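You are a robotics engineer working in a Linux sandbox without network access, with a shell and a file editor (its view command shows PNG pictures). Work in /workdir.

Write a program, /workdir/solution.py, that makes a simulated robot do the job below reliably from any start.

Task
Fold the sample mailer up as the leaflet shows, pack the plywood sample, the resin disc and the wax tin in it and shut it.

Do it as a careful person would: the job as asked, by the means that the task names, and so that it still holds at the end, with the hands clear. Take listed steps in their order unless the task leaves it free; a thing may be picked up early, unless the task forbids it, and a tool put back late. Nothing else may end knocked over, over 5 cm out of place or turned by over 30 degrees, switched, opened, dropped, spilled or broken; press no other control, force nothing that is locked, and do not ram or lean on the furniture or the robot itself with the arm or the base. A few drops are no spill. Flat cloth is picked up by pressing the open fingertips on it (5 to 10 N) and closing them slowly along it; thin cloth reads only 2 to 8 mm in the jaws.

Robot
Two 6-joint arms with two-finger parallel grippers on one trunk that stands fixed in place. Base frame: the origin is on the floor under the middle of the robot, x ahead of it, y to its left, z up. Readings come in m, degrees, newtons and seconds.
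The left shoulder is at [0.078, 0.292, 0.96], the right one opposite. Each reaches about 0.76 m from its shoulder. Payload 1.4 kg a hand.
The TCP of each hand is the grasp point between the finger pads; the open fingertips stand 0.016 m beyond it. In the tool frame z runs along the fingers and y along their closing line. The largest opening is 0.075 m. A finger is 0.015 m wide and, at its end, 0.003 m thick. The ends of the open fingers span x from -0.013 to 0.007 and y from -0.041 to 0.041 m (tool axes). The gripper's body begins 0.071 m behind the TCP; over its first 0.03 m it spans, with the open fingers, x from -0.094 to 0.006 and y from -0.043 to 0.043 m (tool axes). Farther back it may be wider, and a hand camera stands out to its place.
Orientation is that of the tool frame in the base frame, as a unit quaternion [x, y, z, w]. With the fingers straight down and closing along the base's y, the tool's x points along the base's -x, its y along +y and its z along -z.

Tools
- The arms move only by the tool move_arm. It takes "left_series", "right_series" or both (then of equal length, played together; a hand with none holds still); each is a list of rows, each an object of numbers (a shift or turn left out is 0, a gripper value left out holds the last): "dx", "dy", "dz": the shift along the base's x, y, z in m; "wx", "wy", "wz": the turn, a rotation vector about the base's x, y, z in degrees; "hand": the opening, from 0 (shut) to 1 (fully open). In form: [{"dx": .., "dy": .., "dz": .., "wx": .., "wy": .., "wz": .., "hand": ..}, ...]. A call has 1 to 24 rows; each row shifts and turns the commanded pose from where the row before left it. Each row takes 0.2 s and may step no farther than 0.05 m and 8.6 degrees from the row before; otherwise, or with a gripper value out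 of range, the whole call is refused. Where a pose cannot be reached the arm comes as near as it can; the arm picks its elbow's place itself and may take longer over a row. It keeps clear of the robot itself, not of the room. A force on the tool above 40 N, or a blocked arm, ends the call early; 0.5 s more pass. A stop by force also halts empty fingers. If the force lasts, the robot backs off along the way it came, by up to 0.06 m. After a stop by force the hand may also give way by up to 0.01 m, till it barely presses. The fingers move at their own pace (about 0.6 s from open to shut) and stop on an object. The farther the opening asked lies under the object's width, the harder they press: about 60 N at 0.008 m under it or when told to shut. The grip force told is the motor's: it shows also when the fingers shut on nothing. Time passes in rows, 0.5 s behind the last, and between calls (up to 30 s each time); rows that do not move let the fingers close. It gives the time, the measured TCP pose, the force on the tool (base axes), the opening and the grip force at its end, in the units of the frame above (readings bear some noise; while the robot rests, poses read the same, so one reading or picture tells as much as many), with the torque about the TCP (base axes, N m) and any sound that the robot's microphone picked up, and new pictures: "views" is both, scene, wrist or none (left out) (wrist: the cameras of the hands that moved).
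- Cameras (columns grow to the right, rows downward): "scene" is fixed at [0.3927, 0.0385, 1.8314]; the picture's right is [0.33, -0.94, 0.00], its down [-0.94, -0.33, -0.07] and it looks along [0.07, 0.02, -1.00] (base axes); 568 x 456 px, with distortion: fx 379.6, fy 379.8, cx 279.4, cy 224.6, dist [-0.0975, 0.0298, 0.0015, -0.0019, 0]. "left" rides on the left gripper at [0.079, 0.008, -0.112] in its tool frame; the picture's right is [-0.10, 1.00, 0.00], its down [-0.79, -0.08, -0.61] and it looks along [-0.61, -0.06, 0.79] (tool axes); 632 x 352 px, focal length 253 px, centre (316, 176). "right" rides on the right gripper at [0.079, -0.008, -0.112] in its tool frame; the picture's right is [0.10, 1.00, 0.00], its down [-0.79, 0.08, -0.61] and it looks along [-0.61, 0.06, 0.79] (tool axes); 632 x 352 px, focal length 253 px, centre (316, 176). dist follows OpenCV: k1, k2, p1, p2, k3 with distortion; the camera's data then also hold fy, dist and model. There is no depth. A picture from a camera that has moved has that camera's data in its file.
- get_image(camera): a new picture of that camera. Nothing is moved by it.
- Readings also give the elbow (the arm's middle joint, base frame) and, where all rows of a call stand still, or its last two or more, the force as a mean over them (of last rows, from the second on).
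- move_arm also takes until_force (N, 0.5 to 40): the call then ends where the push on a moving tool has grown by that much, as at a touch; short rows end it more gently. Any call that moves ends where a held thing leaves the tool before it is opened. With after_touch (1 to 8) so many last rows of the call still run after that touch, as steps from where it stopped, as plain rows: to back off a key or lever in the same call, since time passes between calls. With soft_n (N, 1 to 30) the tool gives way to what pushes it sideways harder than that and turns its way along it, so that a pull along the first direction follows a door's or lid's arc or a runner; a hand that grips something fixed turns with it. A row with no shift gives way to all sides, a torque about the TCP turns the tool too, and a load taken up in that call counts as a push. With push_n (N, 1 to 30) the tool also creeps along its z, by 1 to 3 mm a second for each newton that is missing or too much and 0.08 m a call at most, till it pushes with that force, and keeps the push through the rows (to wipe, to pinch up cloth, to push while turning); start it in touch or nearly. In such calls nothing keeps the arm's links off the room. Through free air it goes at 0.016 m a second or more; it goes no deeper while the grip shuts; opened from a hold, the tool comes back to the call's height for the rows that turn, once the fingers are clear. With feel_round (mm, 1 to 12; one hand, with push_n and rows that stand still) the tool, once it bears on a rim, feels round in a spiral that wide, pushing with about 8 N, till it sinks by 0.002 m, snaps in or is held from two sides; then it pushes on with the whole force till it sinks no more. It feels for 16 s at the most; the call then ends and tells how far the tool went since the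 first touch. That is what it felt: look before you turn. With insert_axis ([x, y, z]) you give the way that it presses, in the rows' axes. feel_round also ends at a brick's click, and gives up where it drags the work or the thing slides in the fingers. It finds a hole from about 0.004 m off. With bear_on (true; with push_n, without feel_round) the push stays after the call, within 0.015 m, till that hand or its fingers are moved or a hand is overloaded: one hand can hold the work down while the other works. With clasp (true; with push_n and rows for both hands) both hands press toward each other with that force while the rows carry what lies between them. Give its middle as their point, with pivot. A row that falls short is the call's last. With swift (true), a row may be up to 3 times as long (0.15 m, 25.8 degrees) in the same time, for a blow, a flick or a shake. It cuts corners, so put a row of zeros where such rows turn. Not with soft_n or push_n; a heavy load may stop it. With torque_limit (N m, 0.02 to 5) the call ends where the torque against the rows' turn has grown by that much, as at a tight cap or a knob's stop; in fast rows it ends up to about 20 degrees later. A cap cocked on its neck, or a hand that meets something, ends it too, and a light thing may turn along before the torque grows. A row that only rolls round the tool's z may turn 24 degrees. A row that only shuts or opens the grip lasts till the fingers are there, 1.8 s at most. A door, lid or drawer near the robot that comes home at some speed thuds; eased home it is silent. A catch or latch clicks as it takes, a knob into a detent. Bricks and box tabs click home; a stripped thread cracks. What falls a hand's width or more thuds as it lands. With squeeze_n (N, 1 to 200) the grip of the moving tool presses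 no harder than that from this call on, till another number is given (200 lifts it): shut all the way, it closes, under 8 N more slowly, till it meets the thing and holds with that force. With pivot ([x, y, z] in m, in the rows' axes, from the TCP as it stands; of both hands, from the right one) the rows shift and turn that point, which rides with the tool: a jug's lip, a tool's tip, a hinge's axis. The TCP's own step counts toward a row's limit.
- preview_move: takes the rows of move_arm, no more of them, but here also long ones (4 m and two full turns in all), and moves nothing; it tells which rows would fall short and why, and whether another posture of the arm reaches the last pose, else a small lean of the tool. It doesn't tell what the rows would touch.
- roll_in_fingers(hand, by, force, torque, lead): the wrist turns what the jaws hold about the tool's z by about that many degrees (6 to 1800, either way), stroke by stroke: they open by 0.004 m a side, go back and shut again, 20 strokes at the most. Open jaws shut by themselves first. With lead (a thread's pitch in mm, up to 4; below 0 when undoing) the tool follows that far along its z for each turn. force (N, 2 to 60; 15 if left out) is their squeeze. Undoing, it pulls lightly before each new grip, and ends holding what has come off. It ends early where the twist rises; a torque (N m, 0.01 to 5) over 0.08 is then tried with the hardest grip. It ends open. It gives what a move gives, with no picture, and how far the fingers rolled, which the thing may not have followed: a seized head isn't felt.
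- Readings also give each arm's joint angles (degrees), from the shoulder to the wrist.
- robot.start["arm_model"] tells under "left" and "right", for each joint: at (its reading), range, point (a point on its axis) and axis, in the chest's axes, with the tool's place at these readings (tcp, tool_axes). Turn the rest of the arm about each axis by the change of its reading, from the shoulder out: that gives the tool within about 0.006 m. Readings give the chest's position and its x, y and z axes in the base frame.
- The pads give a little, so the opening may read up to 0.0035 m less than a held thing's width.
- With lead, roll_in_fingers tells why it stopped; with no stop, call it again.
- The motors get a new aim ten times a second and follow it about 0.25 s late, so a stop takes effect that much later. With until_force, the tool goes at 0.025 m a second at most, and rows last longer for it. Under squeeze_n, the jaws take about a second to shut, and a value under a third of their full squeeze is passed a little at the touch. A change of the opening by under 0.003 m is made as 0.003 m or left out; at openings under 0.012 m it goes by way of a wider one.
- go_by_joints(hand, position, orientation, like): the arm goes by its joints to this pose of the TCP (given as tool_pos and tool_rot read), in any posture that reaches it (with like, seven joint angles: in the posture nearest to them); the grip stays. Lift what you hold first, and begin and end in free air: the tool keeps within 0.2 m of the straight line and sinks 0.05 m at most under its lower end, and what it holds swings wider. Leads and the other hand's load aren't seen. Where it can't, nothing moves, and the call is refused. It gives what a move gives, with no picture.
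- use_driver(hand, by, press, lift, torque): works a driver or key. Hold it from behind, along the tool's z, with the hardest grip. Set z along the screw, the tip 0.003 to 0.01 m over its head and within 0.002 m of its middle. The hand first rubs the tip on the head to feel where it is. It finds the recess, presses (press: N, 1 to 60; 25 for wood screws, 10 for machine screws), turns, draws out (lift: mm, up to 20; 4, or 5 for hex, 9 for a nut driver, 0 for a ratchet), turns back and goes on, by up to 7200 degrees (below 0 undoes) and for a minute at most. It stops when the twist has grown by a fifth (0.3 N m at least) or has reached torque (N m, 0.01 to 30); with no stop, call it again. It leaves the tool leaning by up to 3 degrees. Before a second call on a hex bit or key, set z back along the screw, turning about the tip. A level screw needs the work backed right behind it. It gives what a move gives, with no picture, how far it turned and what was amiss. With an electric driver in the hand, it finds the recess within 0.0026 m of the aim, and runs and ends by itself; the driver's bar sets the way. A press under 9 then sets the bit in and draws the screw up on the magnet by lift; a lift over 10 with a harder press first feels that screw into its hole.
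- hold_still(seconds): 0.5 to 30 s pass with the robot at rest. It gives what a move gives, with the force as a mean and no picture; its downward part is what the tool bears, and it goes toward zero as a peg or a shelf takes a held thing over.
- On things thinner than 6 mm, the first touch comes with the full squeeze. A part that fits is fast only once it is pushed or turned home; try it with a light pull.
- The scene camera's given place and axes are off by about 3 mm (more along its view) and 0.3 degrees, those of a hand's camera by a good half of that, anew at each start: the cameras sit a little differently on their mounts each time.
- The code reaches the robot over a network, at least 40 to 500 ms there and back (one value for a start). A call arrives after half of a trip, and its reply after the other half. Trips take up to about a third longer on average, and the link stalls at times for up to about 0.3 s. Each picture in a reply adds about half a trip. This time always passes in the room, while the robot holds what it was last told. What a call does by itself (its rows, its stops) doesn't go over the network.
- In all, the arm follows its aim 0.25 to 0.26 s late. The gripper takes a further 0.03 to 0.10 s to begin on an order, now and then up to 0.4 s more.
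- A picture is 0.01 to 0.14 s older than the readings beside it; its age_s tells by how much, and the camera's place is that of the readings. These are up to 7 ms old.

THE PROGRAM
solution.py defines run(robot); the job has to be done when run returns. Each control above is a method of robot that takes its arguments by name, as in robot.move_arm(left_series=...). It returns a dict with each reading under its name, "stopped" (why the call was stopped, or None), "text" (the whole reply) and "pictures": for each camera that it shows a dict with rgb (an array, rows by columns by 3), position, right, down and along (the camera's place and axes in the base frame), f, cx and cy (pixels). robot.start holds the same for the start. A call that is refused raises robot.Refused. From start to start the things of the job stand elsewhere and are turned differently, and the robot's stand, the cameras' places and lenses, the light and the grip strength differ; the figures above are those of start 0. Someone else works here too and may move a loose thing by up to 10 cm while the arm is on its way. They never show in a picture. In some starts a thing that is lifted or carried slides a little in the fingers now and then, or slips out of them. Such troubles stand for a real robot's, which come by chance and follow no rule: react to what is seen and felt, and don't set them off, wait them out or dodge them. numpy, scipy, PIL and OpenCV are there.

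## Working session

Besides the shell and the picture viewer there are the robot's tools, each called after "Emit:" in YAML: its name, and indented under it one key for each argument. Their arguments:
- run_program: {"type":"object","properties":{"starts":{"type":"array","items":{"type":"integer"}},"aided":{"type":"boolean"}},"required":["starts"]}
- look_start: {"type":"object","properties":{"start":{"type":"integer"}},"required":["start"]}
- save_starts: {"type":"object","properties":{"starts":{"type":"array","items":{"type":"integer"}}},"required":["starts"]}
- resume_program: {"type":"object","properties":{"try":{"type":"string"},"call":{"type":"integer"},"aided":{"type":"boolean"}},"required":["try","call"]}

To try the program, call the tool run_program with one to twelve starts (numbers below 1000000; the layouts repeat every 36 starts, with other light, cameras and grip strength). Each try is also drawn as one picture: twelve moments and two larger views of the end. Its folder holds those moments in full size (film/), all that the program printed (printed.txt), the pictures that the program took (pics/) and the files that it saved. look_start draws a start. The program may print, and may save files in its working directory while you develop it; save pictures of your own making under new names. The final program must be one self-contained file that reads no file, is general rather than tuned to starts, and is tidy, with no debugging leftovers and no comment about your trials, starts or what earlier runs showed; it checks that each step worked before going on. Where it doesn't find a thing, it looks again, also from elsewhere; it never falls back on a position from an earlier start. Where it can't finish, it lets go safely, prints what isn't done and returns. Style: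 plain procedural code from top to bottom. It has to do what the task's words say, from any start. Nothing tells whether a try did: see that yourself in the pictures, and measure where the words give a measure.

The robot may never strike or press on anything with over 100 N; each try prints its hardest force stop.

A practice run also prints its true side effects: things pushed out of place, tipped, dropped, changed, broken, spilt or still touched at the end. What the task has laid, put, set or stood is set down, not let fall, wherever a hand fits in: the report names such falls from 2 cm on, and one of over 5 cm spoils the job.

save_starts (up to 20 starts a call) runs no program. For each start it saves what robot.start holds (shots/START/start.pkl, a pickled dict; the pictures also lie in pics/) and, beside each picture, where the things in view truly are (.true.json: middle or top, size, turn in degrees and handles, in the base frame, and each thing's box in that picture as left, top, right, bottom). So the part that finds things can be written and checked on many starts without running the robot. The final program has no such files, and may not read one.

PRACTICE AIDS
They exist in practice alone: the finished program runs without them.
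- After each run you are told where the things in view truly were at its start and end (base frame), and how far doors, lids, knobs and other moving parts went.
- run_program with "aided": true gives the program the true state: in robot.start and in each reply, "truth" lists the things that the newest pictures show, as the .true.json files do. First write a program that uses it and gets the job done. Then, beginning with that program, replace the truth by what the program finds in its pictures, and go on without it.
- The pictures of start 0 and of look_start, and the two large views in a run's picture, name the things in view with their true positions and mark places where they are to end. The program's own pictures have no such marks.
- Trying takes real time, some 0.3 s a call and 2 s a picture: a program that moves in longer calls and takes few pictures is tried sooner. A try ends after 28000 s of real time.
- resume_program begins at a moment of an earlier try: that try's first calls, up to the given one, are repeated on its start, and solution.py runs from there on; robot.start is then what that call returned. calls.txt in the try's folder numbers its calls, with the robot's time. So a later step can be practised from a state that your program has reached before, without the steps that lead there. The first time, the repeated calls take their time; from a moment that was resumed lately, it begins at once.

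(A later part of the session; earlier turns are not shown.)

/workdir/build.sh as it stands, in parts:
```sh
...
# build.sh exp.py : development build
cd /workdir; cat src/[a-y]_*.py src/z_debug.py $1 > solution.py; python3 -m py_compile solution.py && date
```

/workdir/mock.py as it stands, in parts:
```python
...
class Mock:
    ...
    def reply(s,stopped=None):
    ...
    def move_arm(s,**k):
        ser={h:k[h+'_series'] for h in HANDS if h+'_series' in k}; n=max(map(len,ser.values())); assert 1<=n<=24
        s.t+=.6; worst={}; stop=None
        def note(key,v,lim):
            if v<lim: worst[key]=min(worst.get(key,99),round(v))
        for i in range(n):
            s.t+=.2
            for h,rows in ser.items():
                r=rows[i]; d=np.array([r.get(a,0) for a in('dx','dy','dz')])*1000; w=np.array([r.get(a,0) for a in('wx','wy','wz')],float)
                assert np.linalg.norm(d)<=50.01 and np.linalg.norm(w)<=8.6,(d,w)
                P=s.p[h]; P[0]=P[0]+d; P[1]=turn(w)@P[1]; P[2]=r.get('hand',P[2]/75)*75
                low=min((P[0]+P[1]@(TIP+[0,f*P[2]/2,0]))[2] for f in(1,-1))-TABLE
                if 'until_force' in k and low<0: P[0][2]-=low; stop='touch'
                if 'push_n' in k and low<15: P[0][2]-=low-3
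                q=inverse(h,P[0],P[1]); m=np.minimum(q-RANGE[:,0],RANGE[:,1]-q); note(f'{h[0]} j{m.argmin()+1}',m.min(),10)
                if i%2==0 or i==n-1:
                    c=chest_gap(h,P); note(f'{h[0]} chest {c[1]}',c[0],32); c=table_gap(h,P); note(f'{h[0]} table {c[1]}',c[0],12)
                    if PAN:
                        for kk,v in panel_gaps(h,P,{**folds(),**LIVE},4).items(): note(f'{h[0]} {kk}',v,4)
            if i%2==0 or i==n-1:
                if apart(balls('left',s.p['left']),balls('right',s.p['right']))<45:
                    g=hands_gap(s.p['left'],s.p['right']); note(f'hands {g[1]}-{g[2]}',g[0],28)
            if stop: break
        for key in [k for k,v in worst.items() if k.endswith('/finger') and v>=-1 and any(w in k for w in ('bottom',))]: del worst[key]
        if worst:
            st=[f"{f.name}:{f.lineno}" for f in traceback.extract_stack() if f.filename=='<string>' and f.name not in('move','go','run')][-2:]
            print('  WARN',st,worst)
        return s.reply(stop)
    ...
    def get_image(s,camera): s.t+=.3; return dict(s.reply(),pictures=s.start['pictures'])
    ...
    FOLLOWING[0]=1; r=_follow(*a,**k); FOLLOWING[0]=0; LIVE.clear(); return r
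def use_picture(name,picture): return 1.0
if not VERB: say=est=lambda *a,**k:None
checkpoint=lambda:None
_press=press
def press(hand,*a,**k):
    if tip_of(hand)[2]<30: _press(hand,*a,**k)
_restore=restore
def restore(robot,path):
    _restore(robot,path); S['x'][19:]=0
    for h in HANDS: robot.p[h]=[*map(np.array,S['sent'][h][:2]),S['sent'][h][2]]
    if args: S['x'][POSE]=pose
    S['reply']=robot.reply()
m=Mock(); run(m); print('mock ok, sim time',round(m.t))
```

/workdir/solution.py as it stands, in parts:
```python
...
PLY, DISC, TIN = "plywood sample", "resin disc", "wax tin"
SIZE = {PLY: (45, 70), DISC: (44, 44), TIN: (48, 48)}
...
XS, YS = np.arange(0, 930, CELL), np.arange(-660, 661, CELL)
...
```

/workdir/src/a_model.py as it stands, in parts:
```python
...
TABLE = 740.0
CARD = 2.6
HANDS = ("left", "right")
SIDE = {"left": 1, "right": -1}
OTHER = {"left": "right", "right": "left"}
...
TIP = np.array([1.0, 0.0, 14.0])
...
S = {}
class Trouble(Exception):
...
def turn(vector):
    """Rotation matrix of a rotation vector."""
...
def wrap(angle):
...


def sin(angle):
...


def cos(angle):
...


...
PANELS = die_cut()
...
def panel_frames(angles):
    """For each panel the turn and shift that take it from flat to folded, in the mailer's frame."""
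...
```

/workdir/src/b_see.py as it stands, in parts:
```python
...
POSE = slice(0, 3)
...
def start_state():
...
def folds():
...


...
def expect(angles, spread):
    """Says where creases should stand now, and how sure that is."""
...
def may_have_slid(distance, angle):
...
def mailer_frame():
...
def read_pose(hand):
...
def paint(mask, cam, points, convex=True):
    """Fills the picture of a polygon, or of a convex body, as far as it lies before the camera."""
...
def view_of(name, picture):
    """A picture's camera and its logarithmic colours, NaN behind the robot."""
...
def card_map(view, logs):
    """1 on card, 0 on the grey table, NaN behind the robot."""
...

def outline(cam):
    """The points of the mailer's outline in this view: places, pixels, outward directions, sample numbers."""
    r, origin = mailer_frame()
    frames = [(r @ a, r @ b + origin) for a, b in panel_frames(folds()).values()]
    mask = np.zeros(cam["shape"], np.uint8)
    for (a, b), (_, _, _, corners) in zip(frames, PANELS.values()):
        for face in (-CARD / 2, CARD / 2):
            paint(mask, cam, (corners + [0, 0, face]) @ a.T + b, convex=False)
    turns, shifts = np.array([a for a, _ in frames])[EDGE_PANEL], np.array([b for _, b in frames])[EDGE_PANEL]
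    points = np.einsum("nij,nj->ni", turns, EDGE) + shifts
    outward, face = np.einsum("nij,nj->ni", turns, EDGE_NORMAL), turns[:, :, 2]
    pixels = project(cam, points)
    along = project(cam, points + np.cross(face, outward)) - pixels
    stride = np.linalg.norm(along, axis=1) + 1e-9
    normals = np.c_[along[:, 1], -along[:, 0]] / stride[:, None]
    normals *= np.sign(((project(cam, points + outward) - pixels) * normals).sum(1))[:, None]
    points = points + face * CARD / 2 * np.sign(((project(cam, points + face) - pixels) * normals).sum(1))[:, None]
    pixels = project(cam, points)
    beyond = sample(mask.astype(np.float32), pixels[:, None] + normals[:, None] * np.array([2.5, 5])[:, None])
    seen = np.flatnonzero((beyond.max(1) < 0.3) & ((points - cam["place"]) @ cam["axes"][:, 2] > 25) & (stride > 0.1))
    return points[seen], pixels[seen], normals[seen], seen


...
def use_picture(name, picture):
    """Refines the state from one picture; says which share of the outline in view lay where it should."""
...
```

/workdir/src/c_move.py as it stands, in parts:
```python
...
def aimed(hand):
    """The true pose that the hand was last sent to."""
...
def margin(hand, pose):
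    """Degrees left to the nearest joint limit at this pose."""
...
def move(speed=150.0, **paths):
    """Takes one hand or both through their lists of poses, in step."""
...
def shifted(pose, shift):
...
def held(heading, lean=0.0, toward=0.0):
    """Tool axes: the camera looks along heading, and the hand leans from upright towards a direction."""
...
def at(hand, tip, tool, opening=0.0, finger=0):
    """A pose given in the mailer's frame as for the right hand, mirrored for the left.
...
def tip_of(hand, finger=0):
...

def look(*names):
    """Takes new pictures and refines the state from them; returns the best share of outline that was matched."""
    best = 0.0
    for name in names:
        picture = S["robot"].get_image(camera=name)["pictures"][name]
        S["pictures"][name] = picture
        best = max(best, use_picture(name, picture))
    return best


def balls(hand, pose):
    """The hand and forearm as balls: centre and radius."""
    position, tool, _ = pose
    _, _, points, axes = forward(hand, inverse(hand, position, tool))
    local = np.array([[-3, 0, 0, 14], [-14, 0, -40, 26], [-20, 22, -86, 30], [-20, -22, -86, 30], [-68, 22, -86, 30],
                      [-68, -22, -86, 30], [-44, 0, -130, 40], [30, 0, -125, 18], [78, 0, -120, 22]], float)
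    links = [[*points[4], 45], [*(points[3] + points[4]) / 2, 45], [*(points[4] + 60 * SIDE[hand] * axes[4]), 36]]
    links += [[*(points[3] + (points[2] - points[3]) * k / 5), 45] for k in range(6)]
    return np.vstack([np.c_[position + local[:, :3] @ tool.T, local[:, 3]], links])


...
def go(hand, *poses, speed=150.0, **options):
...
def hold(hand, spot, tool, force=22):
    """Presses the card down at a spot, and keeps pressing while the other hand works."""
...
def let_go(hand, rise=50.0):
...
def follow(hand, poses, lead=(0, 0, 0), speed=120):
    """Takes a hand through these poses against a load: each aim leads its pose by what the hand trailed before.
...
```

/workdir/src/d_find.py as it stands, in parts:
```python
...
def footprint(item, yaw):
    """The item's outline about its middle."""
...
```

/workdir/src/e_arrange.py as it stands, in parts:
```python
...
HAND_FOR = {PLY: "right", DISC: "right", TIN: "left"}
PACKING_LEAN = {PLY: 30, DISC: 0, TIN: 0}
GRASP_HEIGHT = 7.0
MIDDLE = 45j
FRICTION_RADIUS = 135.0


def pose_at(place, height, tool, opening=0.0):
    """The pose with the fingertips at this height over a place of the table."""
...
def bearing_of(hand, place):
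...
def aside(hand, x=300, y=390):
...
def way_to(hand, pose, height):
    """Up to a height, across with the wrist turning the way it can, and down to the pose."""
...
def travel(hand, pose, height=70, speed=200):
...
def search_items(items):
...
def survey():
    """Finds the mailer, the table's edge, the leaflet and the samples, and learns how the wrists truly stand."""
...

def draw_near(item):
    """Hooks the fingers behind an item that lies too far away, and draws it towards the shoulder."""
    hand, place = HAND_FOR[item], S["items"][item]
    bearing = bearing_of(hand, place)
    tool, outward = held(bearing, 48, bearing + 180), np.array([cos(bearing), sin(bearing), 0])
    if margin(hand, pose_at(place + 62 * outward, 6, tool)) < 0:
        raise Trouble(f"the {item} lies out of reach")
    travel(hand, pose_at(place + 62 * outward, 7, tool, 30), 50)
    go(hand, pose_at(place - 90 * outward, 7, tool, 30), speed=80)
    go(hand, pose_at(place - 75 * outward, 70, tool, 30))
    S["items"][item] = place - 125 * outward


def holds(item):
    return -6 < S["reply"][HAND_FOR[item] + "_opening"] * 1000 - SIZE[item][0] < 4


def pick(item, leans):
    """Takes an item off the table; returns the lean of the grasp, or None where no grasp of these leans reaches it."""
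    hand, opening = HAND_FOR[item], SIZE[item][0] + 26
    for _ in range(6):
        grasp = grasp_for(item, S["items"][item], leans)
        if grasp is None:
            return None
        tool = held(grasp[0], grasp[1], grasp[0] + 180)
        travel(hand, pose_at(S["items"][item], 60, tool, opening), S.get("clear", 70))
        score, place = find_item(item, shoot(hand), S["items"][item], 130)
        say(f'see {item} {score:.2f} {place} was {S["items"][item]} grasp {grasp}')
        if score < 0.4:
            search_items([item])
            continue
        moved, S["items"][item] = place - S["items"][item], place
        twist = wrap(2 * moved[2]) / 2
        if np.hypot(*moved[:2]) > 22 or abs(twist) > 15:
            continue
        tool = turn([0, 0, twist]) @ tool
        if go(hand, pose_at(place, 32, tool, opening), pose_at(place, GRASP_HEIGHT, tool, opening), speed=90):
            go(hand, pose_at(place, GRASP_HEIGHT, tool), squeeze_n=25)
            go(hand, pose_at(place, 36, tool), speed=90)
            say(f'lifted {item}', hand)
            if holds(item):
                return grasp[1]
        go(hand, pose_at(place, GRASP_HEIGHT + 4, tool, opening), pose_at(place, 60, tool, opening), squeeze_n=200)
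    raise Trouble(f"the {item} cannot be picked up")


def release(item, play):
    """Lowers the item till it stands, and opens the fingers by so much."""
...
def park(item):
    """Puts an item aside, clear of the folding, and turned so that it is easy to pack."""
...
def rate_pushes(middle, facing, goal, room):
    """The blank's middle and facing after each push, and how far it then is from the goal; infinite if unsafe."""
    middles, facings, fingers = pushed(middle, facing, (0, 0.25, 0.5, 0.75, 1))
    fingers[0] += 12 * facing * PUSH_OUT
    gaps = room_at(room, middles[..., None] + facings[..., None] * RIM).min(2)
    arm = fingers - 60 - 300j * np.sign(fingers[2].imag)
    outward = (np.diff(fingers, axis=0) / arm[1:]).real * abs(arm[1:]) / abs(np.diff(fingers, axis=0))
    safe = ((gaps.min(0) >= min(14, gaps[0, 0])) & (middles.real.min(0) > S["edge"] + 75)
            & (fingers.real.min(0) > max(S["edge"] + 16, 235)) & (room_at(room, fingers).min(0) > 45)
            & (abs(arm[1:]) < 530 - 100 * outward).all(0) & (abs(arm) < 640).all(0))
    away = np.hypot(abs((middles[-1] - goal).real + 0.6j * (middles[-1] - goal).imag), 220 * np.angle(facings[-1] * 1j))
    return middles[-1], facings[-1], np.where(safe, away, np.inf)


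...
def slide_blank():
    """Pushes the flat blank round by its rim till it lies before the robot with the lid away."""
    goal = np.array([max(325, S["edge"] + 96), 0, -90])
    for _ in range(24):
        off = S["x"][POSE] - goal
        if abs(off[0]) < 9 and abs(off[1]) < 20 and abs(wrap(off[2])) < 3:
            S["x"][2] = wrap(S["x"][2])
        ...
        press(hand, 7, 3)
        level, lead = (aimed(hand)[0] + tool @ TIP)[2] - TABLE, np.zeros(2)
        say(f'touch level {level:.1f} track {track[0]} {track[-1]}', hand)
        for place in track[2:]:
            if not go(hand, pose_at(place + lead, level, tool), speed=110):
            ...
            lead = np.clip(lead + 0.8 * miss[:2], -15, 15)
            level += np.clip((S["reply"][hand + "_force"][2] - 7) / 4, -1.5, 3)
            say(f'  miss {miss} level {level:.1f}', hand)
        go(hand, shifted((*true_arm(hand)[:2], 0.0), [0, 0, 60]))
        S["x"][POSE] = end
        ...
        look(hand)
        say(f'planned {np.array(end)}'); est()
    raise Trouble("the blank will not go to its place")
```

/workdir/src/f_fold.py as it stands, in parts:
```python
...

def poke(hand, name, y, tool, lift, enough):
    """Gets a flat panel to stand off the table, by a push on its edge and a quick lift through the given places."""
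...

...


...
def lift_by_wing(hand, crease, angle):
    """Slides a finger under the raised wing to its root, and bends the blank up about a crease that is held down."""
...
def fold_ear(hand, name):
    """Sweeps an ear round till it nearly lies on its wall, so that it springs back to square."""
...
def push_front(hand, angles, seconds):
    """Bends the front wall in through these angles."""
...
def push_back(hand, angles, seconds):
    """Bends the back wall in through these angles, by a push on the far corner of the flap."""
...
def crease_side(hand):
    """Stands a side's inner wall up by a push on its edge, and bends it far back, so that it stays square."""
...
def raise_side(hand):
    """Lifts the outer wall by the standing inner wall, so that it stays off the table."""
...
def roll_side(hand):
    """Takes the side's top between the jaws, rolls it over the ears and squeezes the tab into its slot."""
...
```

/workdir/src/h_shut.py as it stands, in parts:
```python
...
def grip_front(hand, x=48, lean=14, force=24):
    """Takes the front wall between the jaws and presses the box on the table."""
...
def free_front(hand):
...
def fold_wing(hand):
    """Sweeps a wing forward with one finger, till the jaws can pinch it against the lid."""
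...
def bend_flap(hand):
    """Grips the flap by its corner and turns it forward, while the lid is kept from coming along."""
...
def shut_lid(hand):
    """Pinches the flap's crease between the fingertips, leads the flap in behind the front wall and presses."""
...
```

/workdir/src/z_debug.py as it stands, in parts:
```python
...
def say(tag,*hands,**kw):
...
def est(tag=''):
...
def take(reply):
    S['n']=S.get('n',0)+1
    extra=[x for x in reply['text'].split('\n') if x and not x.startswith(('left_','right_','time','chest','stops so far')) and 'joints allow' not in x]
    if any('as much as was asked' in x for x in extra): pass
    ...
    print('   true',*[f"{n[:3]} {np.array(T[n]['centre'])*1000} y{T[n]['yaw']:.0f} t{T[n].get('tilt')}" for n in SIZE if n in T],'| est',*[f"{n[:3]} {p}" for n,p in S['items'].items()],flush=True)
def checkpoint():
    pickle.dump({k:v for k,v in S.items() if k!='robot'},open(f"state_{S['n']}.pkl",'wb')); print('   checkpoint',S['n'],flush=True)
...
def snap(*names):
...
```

```bash
cd /workdir && python3 - <<'E'
s=open('src/b_see.py').read()
s=s.replace('''def outline(cam):
    """The points of the mailer's outline in this view: places, pixels, outward directions, sample numbers."""
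    r, origin = mailer_frame()
    frames = [(r @ a, r @ b + origin) for a, b in panel_frames(folds()).values()]
    mask = np.zeros(cam["shape"], np.uint8)
    for (a, b), (_, _, _, corners) in zip(frames, PANELS.values()):
        for face in (-CARD / 2, CARD / 2):
            paint(mask, cam, (corners + [0, 0, face]) @ a.T + b, convex=False)
''','''def silhouette(cam, angles):
    """The pixels that the mailer covers with its creases at these angles, and the panels' frames."""
    r, origin = mailer_frame()
    frames = [(r @ a, r @ b + origin) for a, b in panel_frames(angles).values()]
    mask = np.zeros(cam["shape"], np.uint8)
    for (a, b), (_, _, _, corners) in zip(frames, PANELS.values()):
        for face in (-CARD / 2, CARD / 2):
            paint(mask, cam, (corners + [0, 0, face]) @ a.T + b, convex=False)
    return mask, frames


def outline(cam):
    """The points of the mailer's outline in this view: places, pixels, outward directions, sample numbers."""
    mask, frames = silhouette(cam, folds())
''')
s+='''

def best_guess(pictures, guesses):
    """Takes the one of these sets of angles that covers far more card and less table than the present ones do."""
    scores = np.zeros(len(guesses) + 1)
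    for name, picture in pictures.items():
        view = view_of(name, picture)
        cam = view["cam"]
        area = min(np.linalg.norm(cam["place"] - mailer_frame()[1]) / cam["f"][0], 1.5) ** 2
        evidence = area * np.nan_to_num(2 * card_map(view, view["logs"]) - 1)
        scores += [evidence[silhouette(cam, {**folds(), **guess})[0] > 0].sum() for guess in [{}, *guesses]]
    print('   guess', guesses[scores[1:].argmax()], round(scores.max() - scores[0]))
    if scores.max() < scores[0] + 350:
        return False
    expect(guesses[scores[1:].argmax()], 6)
    return True
'''
open('src/b_see.py','w').write(s)

s=open('src/c_move.py').read()
i=s.index('def look('); j=s.index('def balls(')
s=s[:i]+'''def look(*names, guesses=()):
    """Takes new pictures and refines the state from them; returns the best share of outline that was matched.

    guesses are the ways in which creases may stand if the last step went wrong."""
    pictures = {name: S["robot"].get_image(camera=name)["pictures"][name] for name in names}
    shares = [use_picture(name, picture) for name, picture in pictures.items()]
    if guesses and best_guess(pictures, guesses):
        shares = [use_picture(name, picture) for name, picture in pictures.items()]
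    return max(shares)


'''+s[j:]
s=s.replace("\n\n\n\n\ndef go(","\n\n\ndef go(")
open('src/c_move.py','w').write(s)

s=open('src/z_debug.py').read()
s=s.replace("""    S['n']=S.get('n',0)+1
    before=""","""    before=""")
s=s.replace("def checkpoint():","""_look=look
def look(*names,**k):
    S['n']=S.get('n',0)+len(names); return _look(*names,**k)
def checkpoint():""")
open('src/z_debug.py','w').write(s)

s=open('src/e_arrange.py').read()
i=s.index('def draw_near'); j=s.index('def holds')
s=s[:i]+'''def draw_near(item):
    """Hooks the fingers behind an item that lies too far away, and draws it towards the shoulder."""
    hand, place = HAND_FOR[item], S["items"][item]
    bearing = bearing_of(hand, place)
    tool, outward = held(bearing - 90 * SIDE[hand], 52, bearing + 180), np.array([cos(bearing), sin(bearing), 0])
    behind = place + outward * ((footprint(item, place[2]) @ outward[:2]).max() + 24)
    if margin(hand, pose_at(behind, 35, tool)) < 0:
        raise Trouble(f"the {item} lies out of reach")
    travel(hand, pose_at(behind, 8, tool), 40)
    go(hand, pose_at(behind - 130 * outward, 8, tool), speed=80)
    go(hand, pose_at(behind - 115 * outward, 70, tool))
    S["items"][item] = place - 120 * outward


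'''+s[j:]
s=s.replace('''    goal = np.array([max(325, S["edge"] + 96), 0, -90])
''','''    leaflet = XS[S["leaflet"][:, abs(YS) < 110].any(1)].min(initial=900)
    goal = np.array([max(min(WORK_X, leaflet - 268), S["edge"] + 76), 0, -90])
''')
s=s.replace("FRICTION_RADIUS = 135.0\n","FRICTION_RADIUS = 135.0\nWORK_X = 375.0\n")
s=s.replace('''middles.real.min(0) > S["edge"] + 75''','''middles.real.min(0) > S["edge"] + 70''')
s=s.replace('''        level, lead = (aimed(hand)[0] + tool @ TIP)[2] - TABLE, np.zeros(2)
''','''        level, lead = (aimed(hand)[0] + tool @ TIP)[2] - TABLE, np.zeros(2)
        lowest = level - 5
''').replace('''            level += np.clip((S["reply"][hand + "_force"][2] - 7) / 4, -1.5, 3)
            say(f'  miss {miss} level {level:.1f}', hand)
''','''            level = max(lowest, level + np.clip((S["reply"][hand + "_force"][2] - 7) / 4, -1.5, 3))
''').replace('''        say(f'touch level {level:.1f} track {track[0]} {track[-1]}', hand)
''','').replace("say(f'planned {np.array(end)}'); est()","say(f'{hand} planned {np.array(end)} est {S[\"x\"][POSE]}')")
s=s.replace('S.get("clear", 70)','70')
open('src/e_arrange.py','w').write(s)

s=open('src/f_fold.py').read()
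s=s.replace('''def poke(hand''','''def check(crease, *names, slid=3.0):
    """Looks how a crease stands after it was bent, and where the mailer has slid to."""
    may_have_slid(slid, slid / 2.5)
    look("scene", *names, guesses=[{crease: angle} for angle in range(0, 111, 10)])
    say('check ' + crease); est()
    return folds()[crease]


def poke(hand''',1)
s+='''

def beside(hand, heading=130):
    return at(hand, (195, -25, 115), held(heading, 25, 0))


def lift_walls(holder, worker):
    """Gives the front and back creases a first bend, lifting the blank by a wing of the lid."""
    pressing, poking = held(120, 24, -45), held(90, 22, -77)
    move(220, **{holder: way_to(holder, at(holder, (90, 90, 110), pressing, 60), 110),
                 worker: way_to(worker, at(worker, (170, 130, 100), poking, 60), 110)})
    look("scene", holder, worker)
    hold(holder, (58, 128), pressing)
    poke(worker, "wing", 166, poking, [(130, 22), (121, 36)], 20)
    for crease, y, spot, tool, angle, enough in (("front", -46.5, (-10, -59), held(175, 16, -40), 74, 22),
                                                 ("back", 46.5, (45, 20), held(180, 34, -15), 82, 30)):
        for more in (0, 6, 10):
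            go(holder, shifted(aimed(holder), [0, 0, 50]), at(holder, (50, 20, 90), tool))
            hold(holder, spot, tool, 20)
            may_have_slid(2, 1)
            look(worker)
            lift_by_wing(worker, y, angle + more)
            go(holder, shifted(aimed(holder), [0, 0, 12]), speed=15)
            move(**{holder: [shifted(aimed(holder), [0, 0, 50])], worker: [at(worker, (190, 90, 120), held(85, 30, -12))]})
            expect({crease: enough + 9, worker + " wing": 32}, 6)
            if check(crease, holder, worker, slid=10 if crease == "front" else 4) > enough:
                break
        else:
            raise Trouble(f"the {crease} wall does not lift")


def stand_walls(holder, worker):
    """Bends the front wall and then the back wall far in, so that they spring back upright."""
    for _ in range(3):
        hold(holder, (45, 22), held(180, 30, 0), 30)
        go(worker, at(worker, (190, 40, 115), held(120, 33, 0)), at(worker, (110, -115, 90), held(180, 36, 0)))
        may_have_slid(2, 1)
        look(worker)
        start = folds()["front"]
        push_front(worker, [start + 6, *[a for a in (48, 62, 77, 92, 107, 122, 136, 148, 150) if a > start + 10]], 4)
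        let_go(holder, 70)
        if check("front", worker) > 70:
            break
    else:
        raise Trouble("the front wall does not stand")
    for _ in range(3):
        go(worker, at(worker, (200, -20, 120), held(130, 36, 0)))
        go(holder, at(holder, (110, 0, 110), held(135, 30, -5)), at(holder, (150, 15, 90), held(90, 30, -5)))
        hold(holder, (150, 25), held(90, 30, -5), 28)
        start = folds()["back"]
        push_back(worker, [start + 10, *[a for a in (70, 90, 108, 124, 136, 142) if a > start + 15]], 4)
        let_go(holder, 70)
        if check("back", holder) > 70:
            return
    raise Trouble("the back wall does not stand")


def hold_bottom(holder, worker):
    """Presses the box down from inside, at the end that is not worked on."""
    tool = held(90, 31, -65)
    move(**{holder: [at(holder, (190, -20, 110), tool)], worker: [at(worker, (200, 0, 110), held(60, 35, -10))]})
    may_have_slid(2, 1)
    look("scene", holder, worker)
    go(holder, at(holder, (60, -8, 105), tool))
    hold(holder, (48, -2), tool, 25)
    may_have_slid(1, 0.5)


def leave_bottom(holder):
    tool = held(90, 31, -65)
    go(holder, at(holder, (50, -4, 30), tool), at(holder, (60, -10, 105), tool), at(holder, (190, -20, 110), tool))


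def fold_ears(worker):
    hold_bottom(OTHER[worker], worker)
    for name in ("back ear", "front ear"):
        for _ in range(3):
            fold_ear(worker, name)
            expect({wall: folds()[wall] for wall in ("front", "back")}, 4)
            if check(worker + " " + name, worker, slid=1) > 72:
                break
        else:
            raise Trouble(f"the {worker} {name} does not stay in")
    go(worker, at(worker, (200, 0, 110), held(60, 35, -10)))
    leave_bottom(OTHER[worker])


def square_walls(worker):
    """Nudges the front and back walls upright again, so that the ears lie where the side walls will come."""
    push_back(worker, (78, 88), 0.5)
    go(worker, at(worker, (200, 0, 130), held(120, 38, 0)), at(worker, (130, -90, 90), held(180, 38, 0)))
    push_front(worker, (82, 89), 0.5)
    go(worker, at(worker, (200, -40, 110), held(130, 20, 0)))


def lock_side(worker, first):
    hold_bottom(OTHER[worker], worker)
    if first:
        square_walls(worker)
        say('squared'); est()
    crease_side(worker)
    snap('scene'); say('creased')
    raise_side(worker)
    snap('scene'); say('raised')
    roll_side(worker)
    leave_bottom(OTHER[worker])
    may_have_slid(4, 1.5)
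    expect({worker + " wing": 0}, 8)
    look("scene", *HANDS)
    say('locked'); est()
'''
open('src/f_fold.py','w').write(s)

open('src/g_pack.py','w').write('''

# ---------------------------------------------------------------- packing

PLACE_IN_BOX = {PLY: (2, 2), DISC: (49, 0), TIN: (47, 0)}


def in_box(item, place):
    """A place on the table in the terms of at() for the item's hand, with the yaw counted from the mailer's."""
    r, origin = mailer_frame()
    x, y, _ = r.T @ ([*place[:2], TABLE] - origin)
    return np.array([-SIDE[HAND_FOR[item]] * x, y, wrap(2 * (place[2] - S["x"][POSE][2])) / 2])


def put_in(item):
    """Carries the item in the hand into the box; False if it is lost on the way."""
    hand = HAND_FOR[item]
    tool = held(90, 30, -90) if item == PLY else held(180, 4, -90)
    x, y = PLACE_IN_BOX[item]
    wide = 0 if item == PLY else 7
    travel(hand, at(hand, (170, -14, 45), tool), 36, 150)
    if not holds(item):
        return False
    may_have_slid(2, 1)
    look(hand)
    tip = tip_of(hand)
    r, origin = mailer_frame()
    near = origin + r @ (tip * [-SIDE[hand], 1, 1])
    score, place = find_item(item, shoot(hand), near, 24, tip[2] - GRASP_HEIGHT)
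    off = (in_box(item, place) - [*tip[:2], 0]) * (score > 0.25)
    snap('scene'); say(f'in hand {item} {score:.2f} {off}', hand); things()
    if item == PLY:
        tool = turn([0, 0, -np.clip(off[2], -8, 8)]) @ tool
        y -= off[1]
    else:
        x -= off[0]
    go(hand, at(hand, (170, -14, 86), tool), at(hand, (x + wide, -12, 86), tool), at(hand, (x + wide, y, 78), tool))
    if not holds(item):
        return False
    follow(hand, [at(hand, (x + wide, y, 55), tool), at(hand, (x + wide, y, 32), tool),
                  at(hand, (x + wide, y, 15), tool), at(hand, (x, y, 14), tool)], speed=70)
    say('lowered', hand)
    release(item, 6)
    say('released', hand)
    opening = aimed(hand)[2]
    go(hand, at(hand, (x + 1, y, 40), tool, opening), at(hand, (x + wide, y - 3, 85), tool, opening), speed=90)
    S["items"][item] = np.array([*(origin + r @ [-SIDE[hand] * PLACE_IN_BOX[item][0], y, 0])[:2], 0])
    score, place = find_item(item, shoot(hand), S["items"][item], 60, CARD)
    snap('scene'); say(f'packed {item} {score:.2f} {in_box(item, place)}', hand); things()
    go(hand, at(hand, (190, -20, 100), tool, opening))
    return True


def pack(item):
    hand = HAND_FOR[item]
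    for _ in range(5):
        if pick(item, [PACKING_LEAN[item]]) is None:
            park(item)
        elif put_in(item):
            return
        else:
            go(hand, (*aimed(hand)[:2], 75), squeeze_n=200)
            search_items([item])
    raise Trouble(f"the {item} cannot be packed")
''')

s=open('src/h_shut.py').read()
s+='''

def close_box():
    for holder, worker in (HANDS[::-1], HANDS):
        move(**{hand: [at(hand, (165, -40, 130), held(160, 30, 0), 30)] for hand in HANDS})
        may_have_slid(2, 1)
        look("scene", *HANDS)
        grip_front(holder)
        fold_wing(worker)
        check(worker + " wing", worker)
        if holder == "right":
            free_front(holder)
    bend_flap(worker)
    free_front(holder)
    go(holder, at(holder, (190, -40, 130), held(150, 30, 0), 60))
    check("flap", *HANDS, slid=4)
    checkpoint()
    shut_lid(worker)
    snap('scene'); say('shut')
'''
open('src/h_shut.py','w').write(s)
open('src/y_main.py','w').write('''

# ---------------------------------------------------------------- the job

def begin(robot):
    start_state()
    S.update(robot=robot, reply=robot.start, items={}, clicks=0)
    S["sent"] = {hand: (*read_pose(hand), 75.0) for hand in HANDS}


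def arrange():
    survey()
    print('edge', S['edge']); say('surveyed'); est(); things()
    for item in SIZE:
        if abs(S["items"][item][1]) < 350:
            park(item)
    slide_blank()
    snap('scene'); say('placed'); est(); things()


def pack_all():
    for item in SIZE:
        pack(item)


STAGES = [arrange, lambda: lift_walls("right", "left"), lambda: stand_walls("right", "left"),
          lambda: fold_ears("left"), lambda: fold_ears("right"), lambda: lock_side("left", True),
          lambda: lock_side("right", False), pack_all, close_box]
''')
E
cat > exp.py <<'E'


def experiment(robot):
    begin(robot)
    for k,stage in enumerate(STAGES):
        print('== stage',k); stage(); checkpoint()
E
./build.sh exp.py
python3 - <<'E'
s=open('/workdir/mock.py').read()
i=s.index("def use_picture(name,picture): return 1.0")
s=s[:i]+'''def use_picture(name,picture): return 1.0
best_guess=lambda *a:False
shoot=lambda name:None
things=tab=lambda *a:None
def find_item(item,view,near=None,reach=0,level=0): return 0.9,(S['items'][item] if level<10 else np.array([*near[:2],S['x'][2]]))
holds=lambda item:True
if not VERB: say=est=lambda *a,**k:None
checkpoint=lambda:None
_press=press
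def press(hand,*a,**k):
    if tip_of(hand)[2]<30: _press(hand,*a,**k)
_free_edge=free_edge
def free_edge(*a):
    p=_free_edge(*a); p[2]=max(p[2],21); return p
_take=take
def take(reply):
    S['clicks']+=1; return _take(reply)
m=Mock(); begin(m); S['x'][POSE]=pose; S['edge']=210; S['leaflet']=np.zeros((len(XS),len(YS)),np.uint8)
S['items']={PLY:np.array([300,-410,90.]),DISC:np.array([420,-410,90.]),TIN:np.array([300,410,90.])}
for h in HANDS: m.p[h]=list(aside(h)); S['sent'][h]=aside(h)
S['reply']=m.reply()
sel=[int(c) for a in sys.argv if a.startswith('-s') for c in a[2:]]
_ma=m.move_arm
for k,stage in enumerate(STAGES):
    if k==0: continue
    QUIET=bool(sel) and k not in sel
    if not QUIET: print('stage',k)
    stage()
    if sel and k>=max(sel): break
print('mock ok, sim time',round(m.t))
'''
s=s.replace("                if i%2==0 or i==n-1:\n","                if not QUIET and (i%2==0 or i==n-1):\n").replace("            if i%2==0 or i==n-1:\n","            if not QUIET and (i%2==0 or i==n-1):\n").replace("        if worst:","        if worst and not QUIET:").replace("LIVE={}\n","LIVE={}; QUIET=False\n")
s=s.replace("f.name not in('move','go','run')","f.name not in('move','go','run','<lambda>','follow','travel','hold','let_go')")
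open('/workdir/mock.py','w').write(s)
E
time python3 mock.py 375 0 -90
```

```text
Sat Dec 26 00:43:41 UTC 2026
stage 1Traceback (most recent call last):
  File "/workdir/mock.py", line 84, in <module>
    stage()
    ~~~~~^^
  File "<string>", line 1647, in <lambda>
  File "<string>", line 1347, in lift_walls
  File "<string>", line 531, in move
  File "/workdir/mock.py", line 73, in take
    S['clicks']+=1; return _take(reply)
                           ~~~~~^^^^^^^
  File "<string>", line 1675, in take
  File "<string>", line 1675, in take
  File "<string>", line 1675, in take
  [Previous line repeated 986 more times]
  File "<string>", line 1674, in take
    y = copier(x, memo)
    y[deepcopy(key, memo)] = deepcopy(value, memo)
                             ~~~~~~~~^^^^^^^^^^^^^
    y = copier(x, memo)
    y = [deepcopy(a, memo) for a in x]
         ~~~~~~~~^^^^^^^^^
    _keep_alive(x, memo) # Make sure x lives at least as long as d
    ~~~~~~~~~~~^^^^^^^^^
RecursionError: maximum recursion depth exceeded

real	0m0.717s
user	0m0.875s
sys	0m0.044s
```

```bash
cd /workdir && sed -i 's/^_take=take$/_take2=take/; s/S\[.clicks.\]+=1; return _take(reply)/S["clicks"]+=1; return _take2(reply)/' mock.py && time python3 mock.py 375 0 -90
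```

```text
stage 1
  WARN ['lift_walls:1359', 'lift_by_wing:1174'] {'hands finger-yawmotor': 28}
stage 2
stage 3
stage 4
stage 5
stage 6
stage 7
  WARN ['pack:1506', 'put_in:1468'] {'r chest cam': 0}
  WARN ['pack:1506', 'put_in:1497'] {'r chest cam': 31}
  WARN ['pack:1504', 'pick:941'] {'r chest cam': 31}
  WARN ['pack:1506', 'put_in:1484'] {'hands yawmotor-yawmotor': 17}
  WARN ['pack:1506', 'put_in:1487'] {'hands yawmotor-yawmotor': 21}
  WARN ['pack:1506', 'put_in:1487'] {'hands yawmotor-body': 21}
  WARN ['release:965', 'press:553'] {'hands yawmotor-body': 21}
  WARN ['release:965', 'press:553'] {'hands yawmotor-body': 21}
  WARN ['release:965', 'press:553'] {'hands yawmotor-body': 21}
  WARN ['release:965', 'press:553'] {'hands yawmotor-body': 21}
  WARN ['release:965', 'press:553'] {'hands yawmotor-body': 21}
  WARN ['release:965', 'press:553'] {'hands yawmotor-body': 21}
  WARN ['release:965', 'press:553'] {'hands yawmotor-body': 21}
  WARN ['put_in:1490', 'release:966'] {'hands yawmotor-body': 21}
  WARN ['pack:1506', 'put_in:1493'] {'hands yawmotor-body': 21, 'hands yawmotor-yawmotor': 15}
stage 8
mock ok, sim time 528
real	0m4.706s
user	0m4.847s
sys	0m0.056s
```

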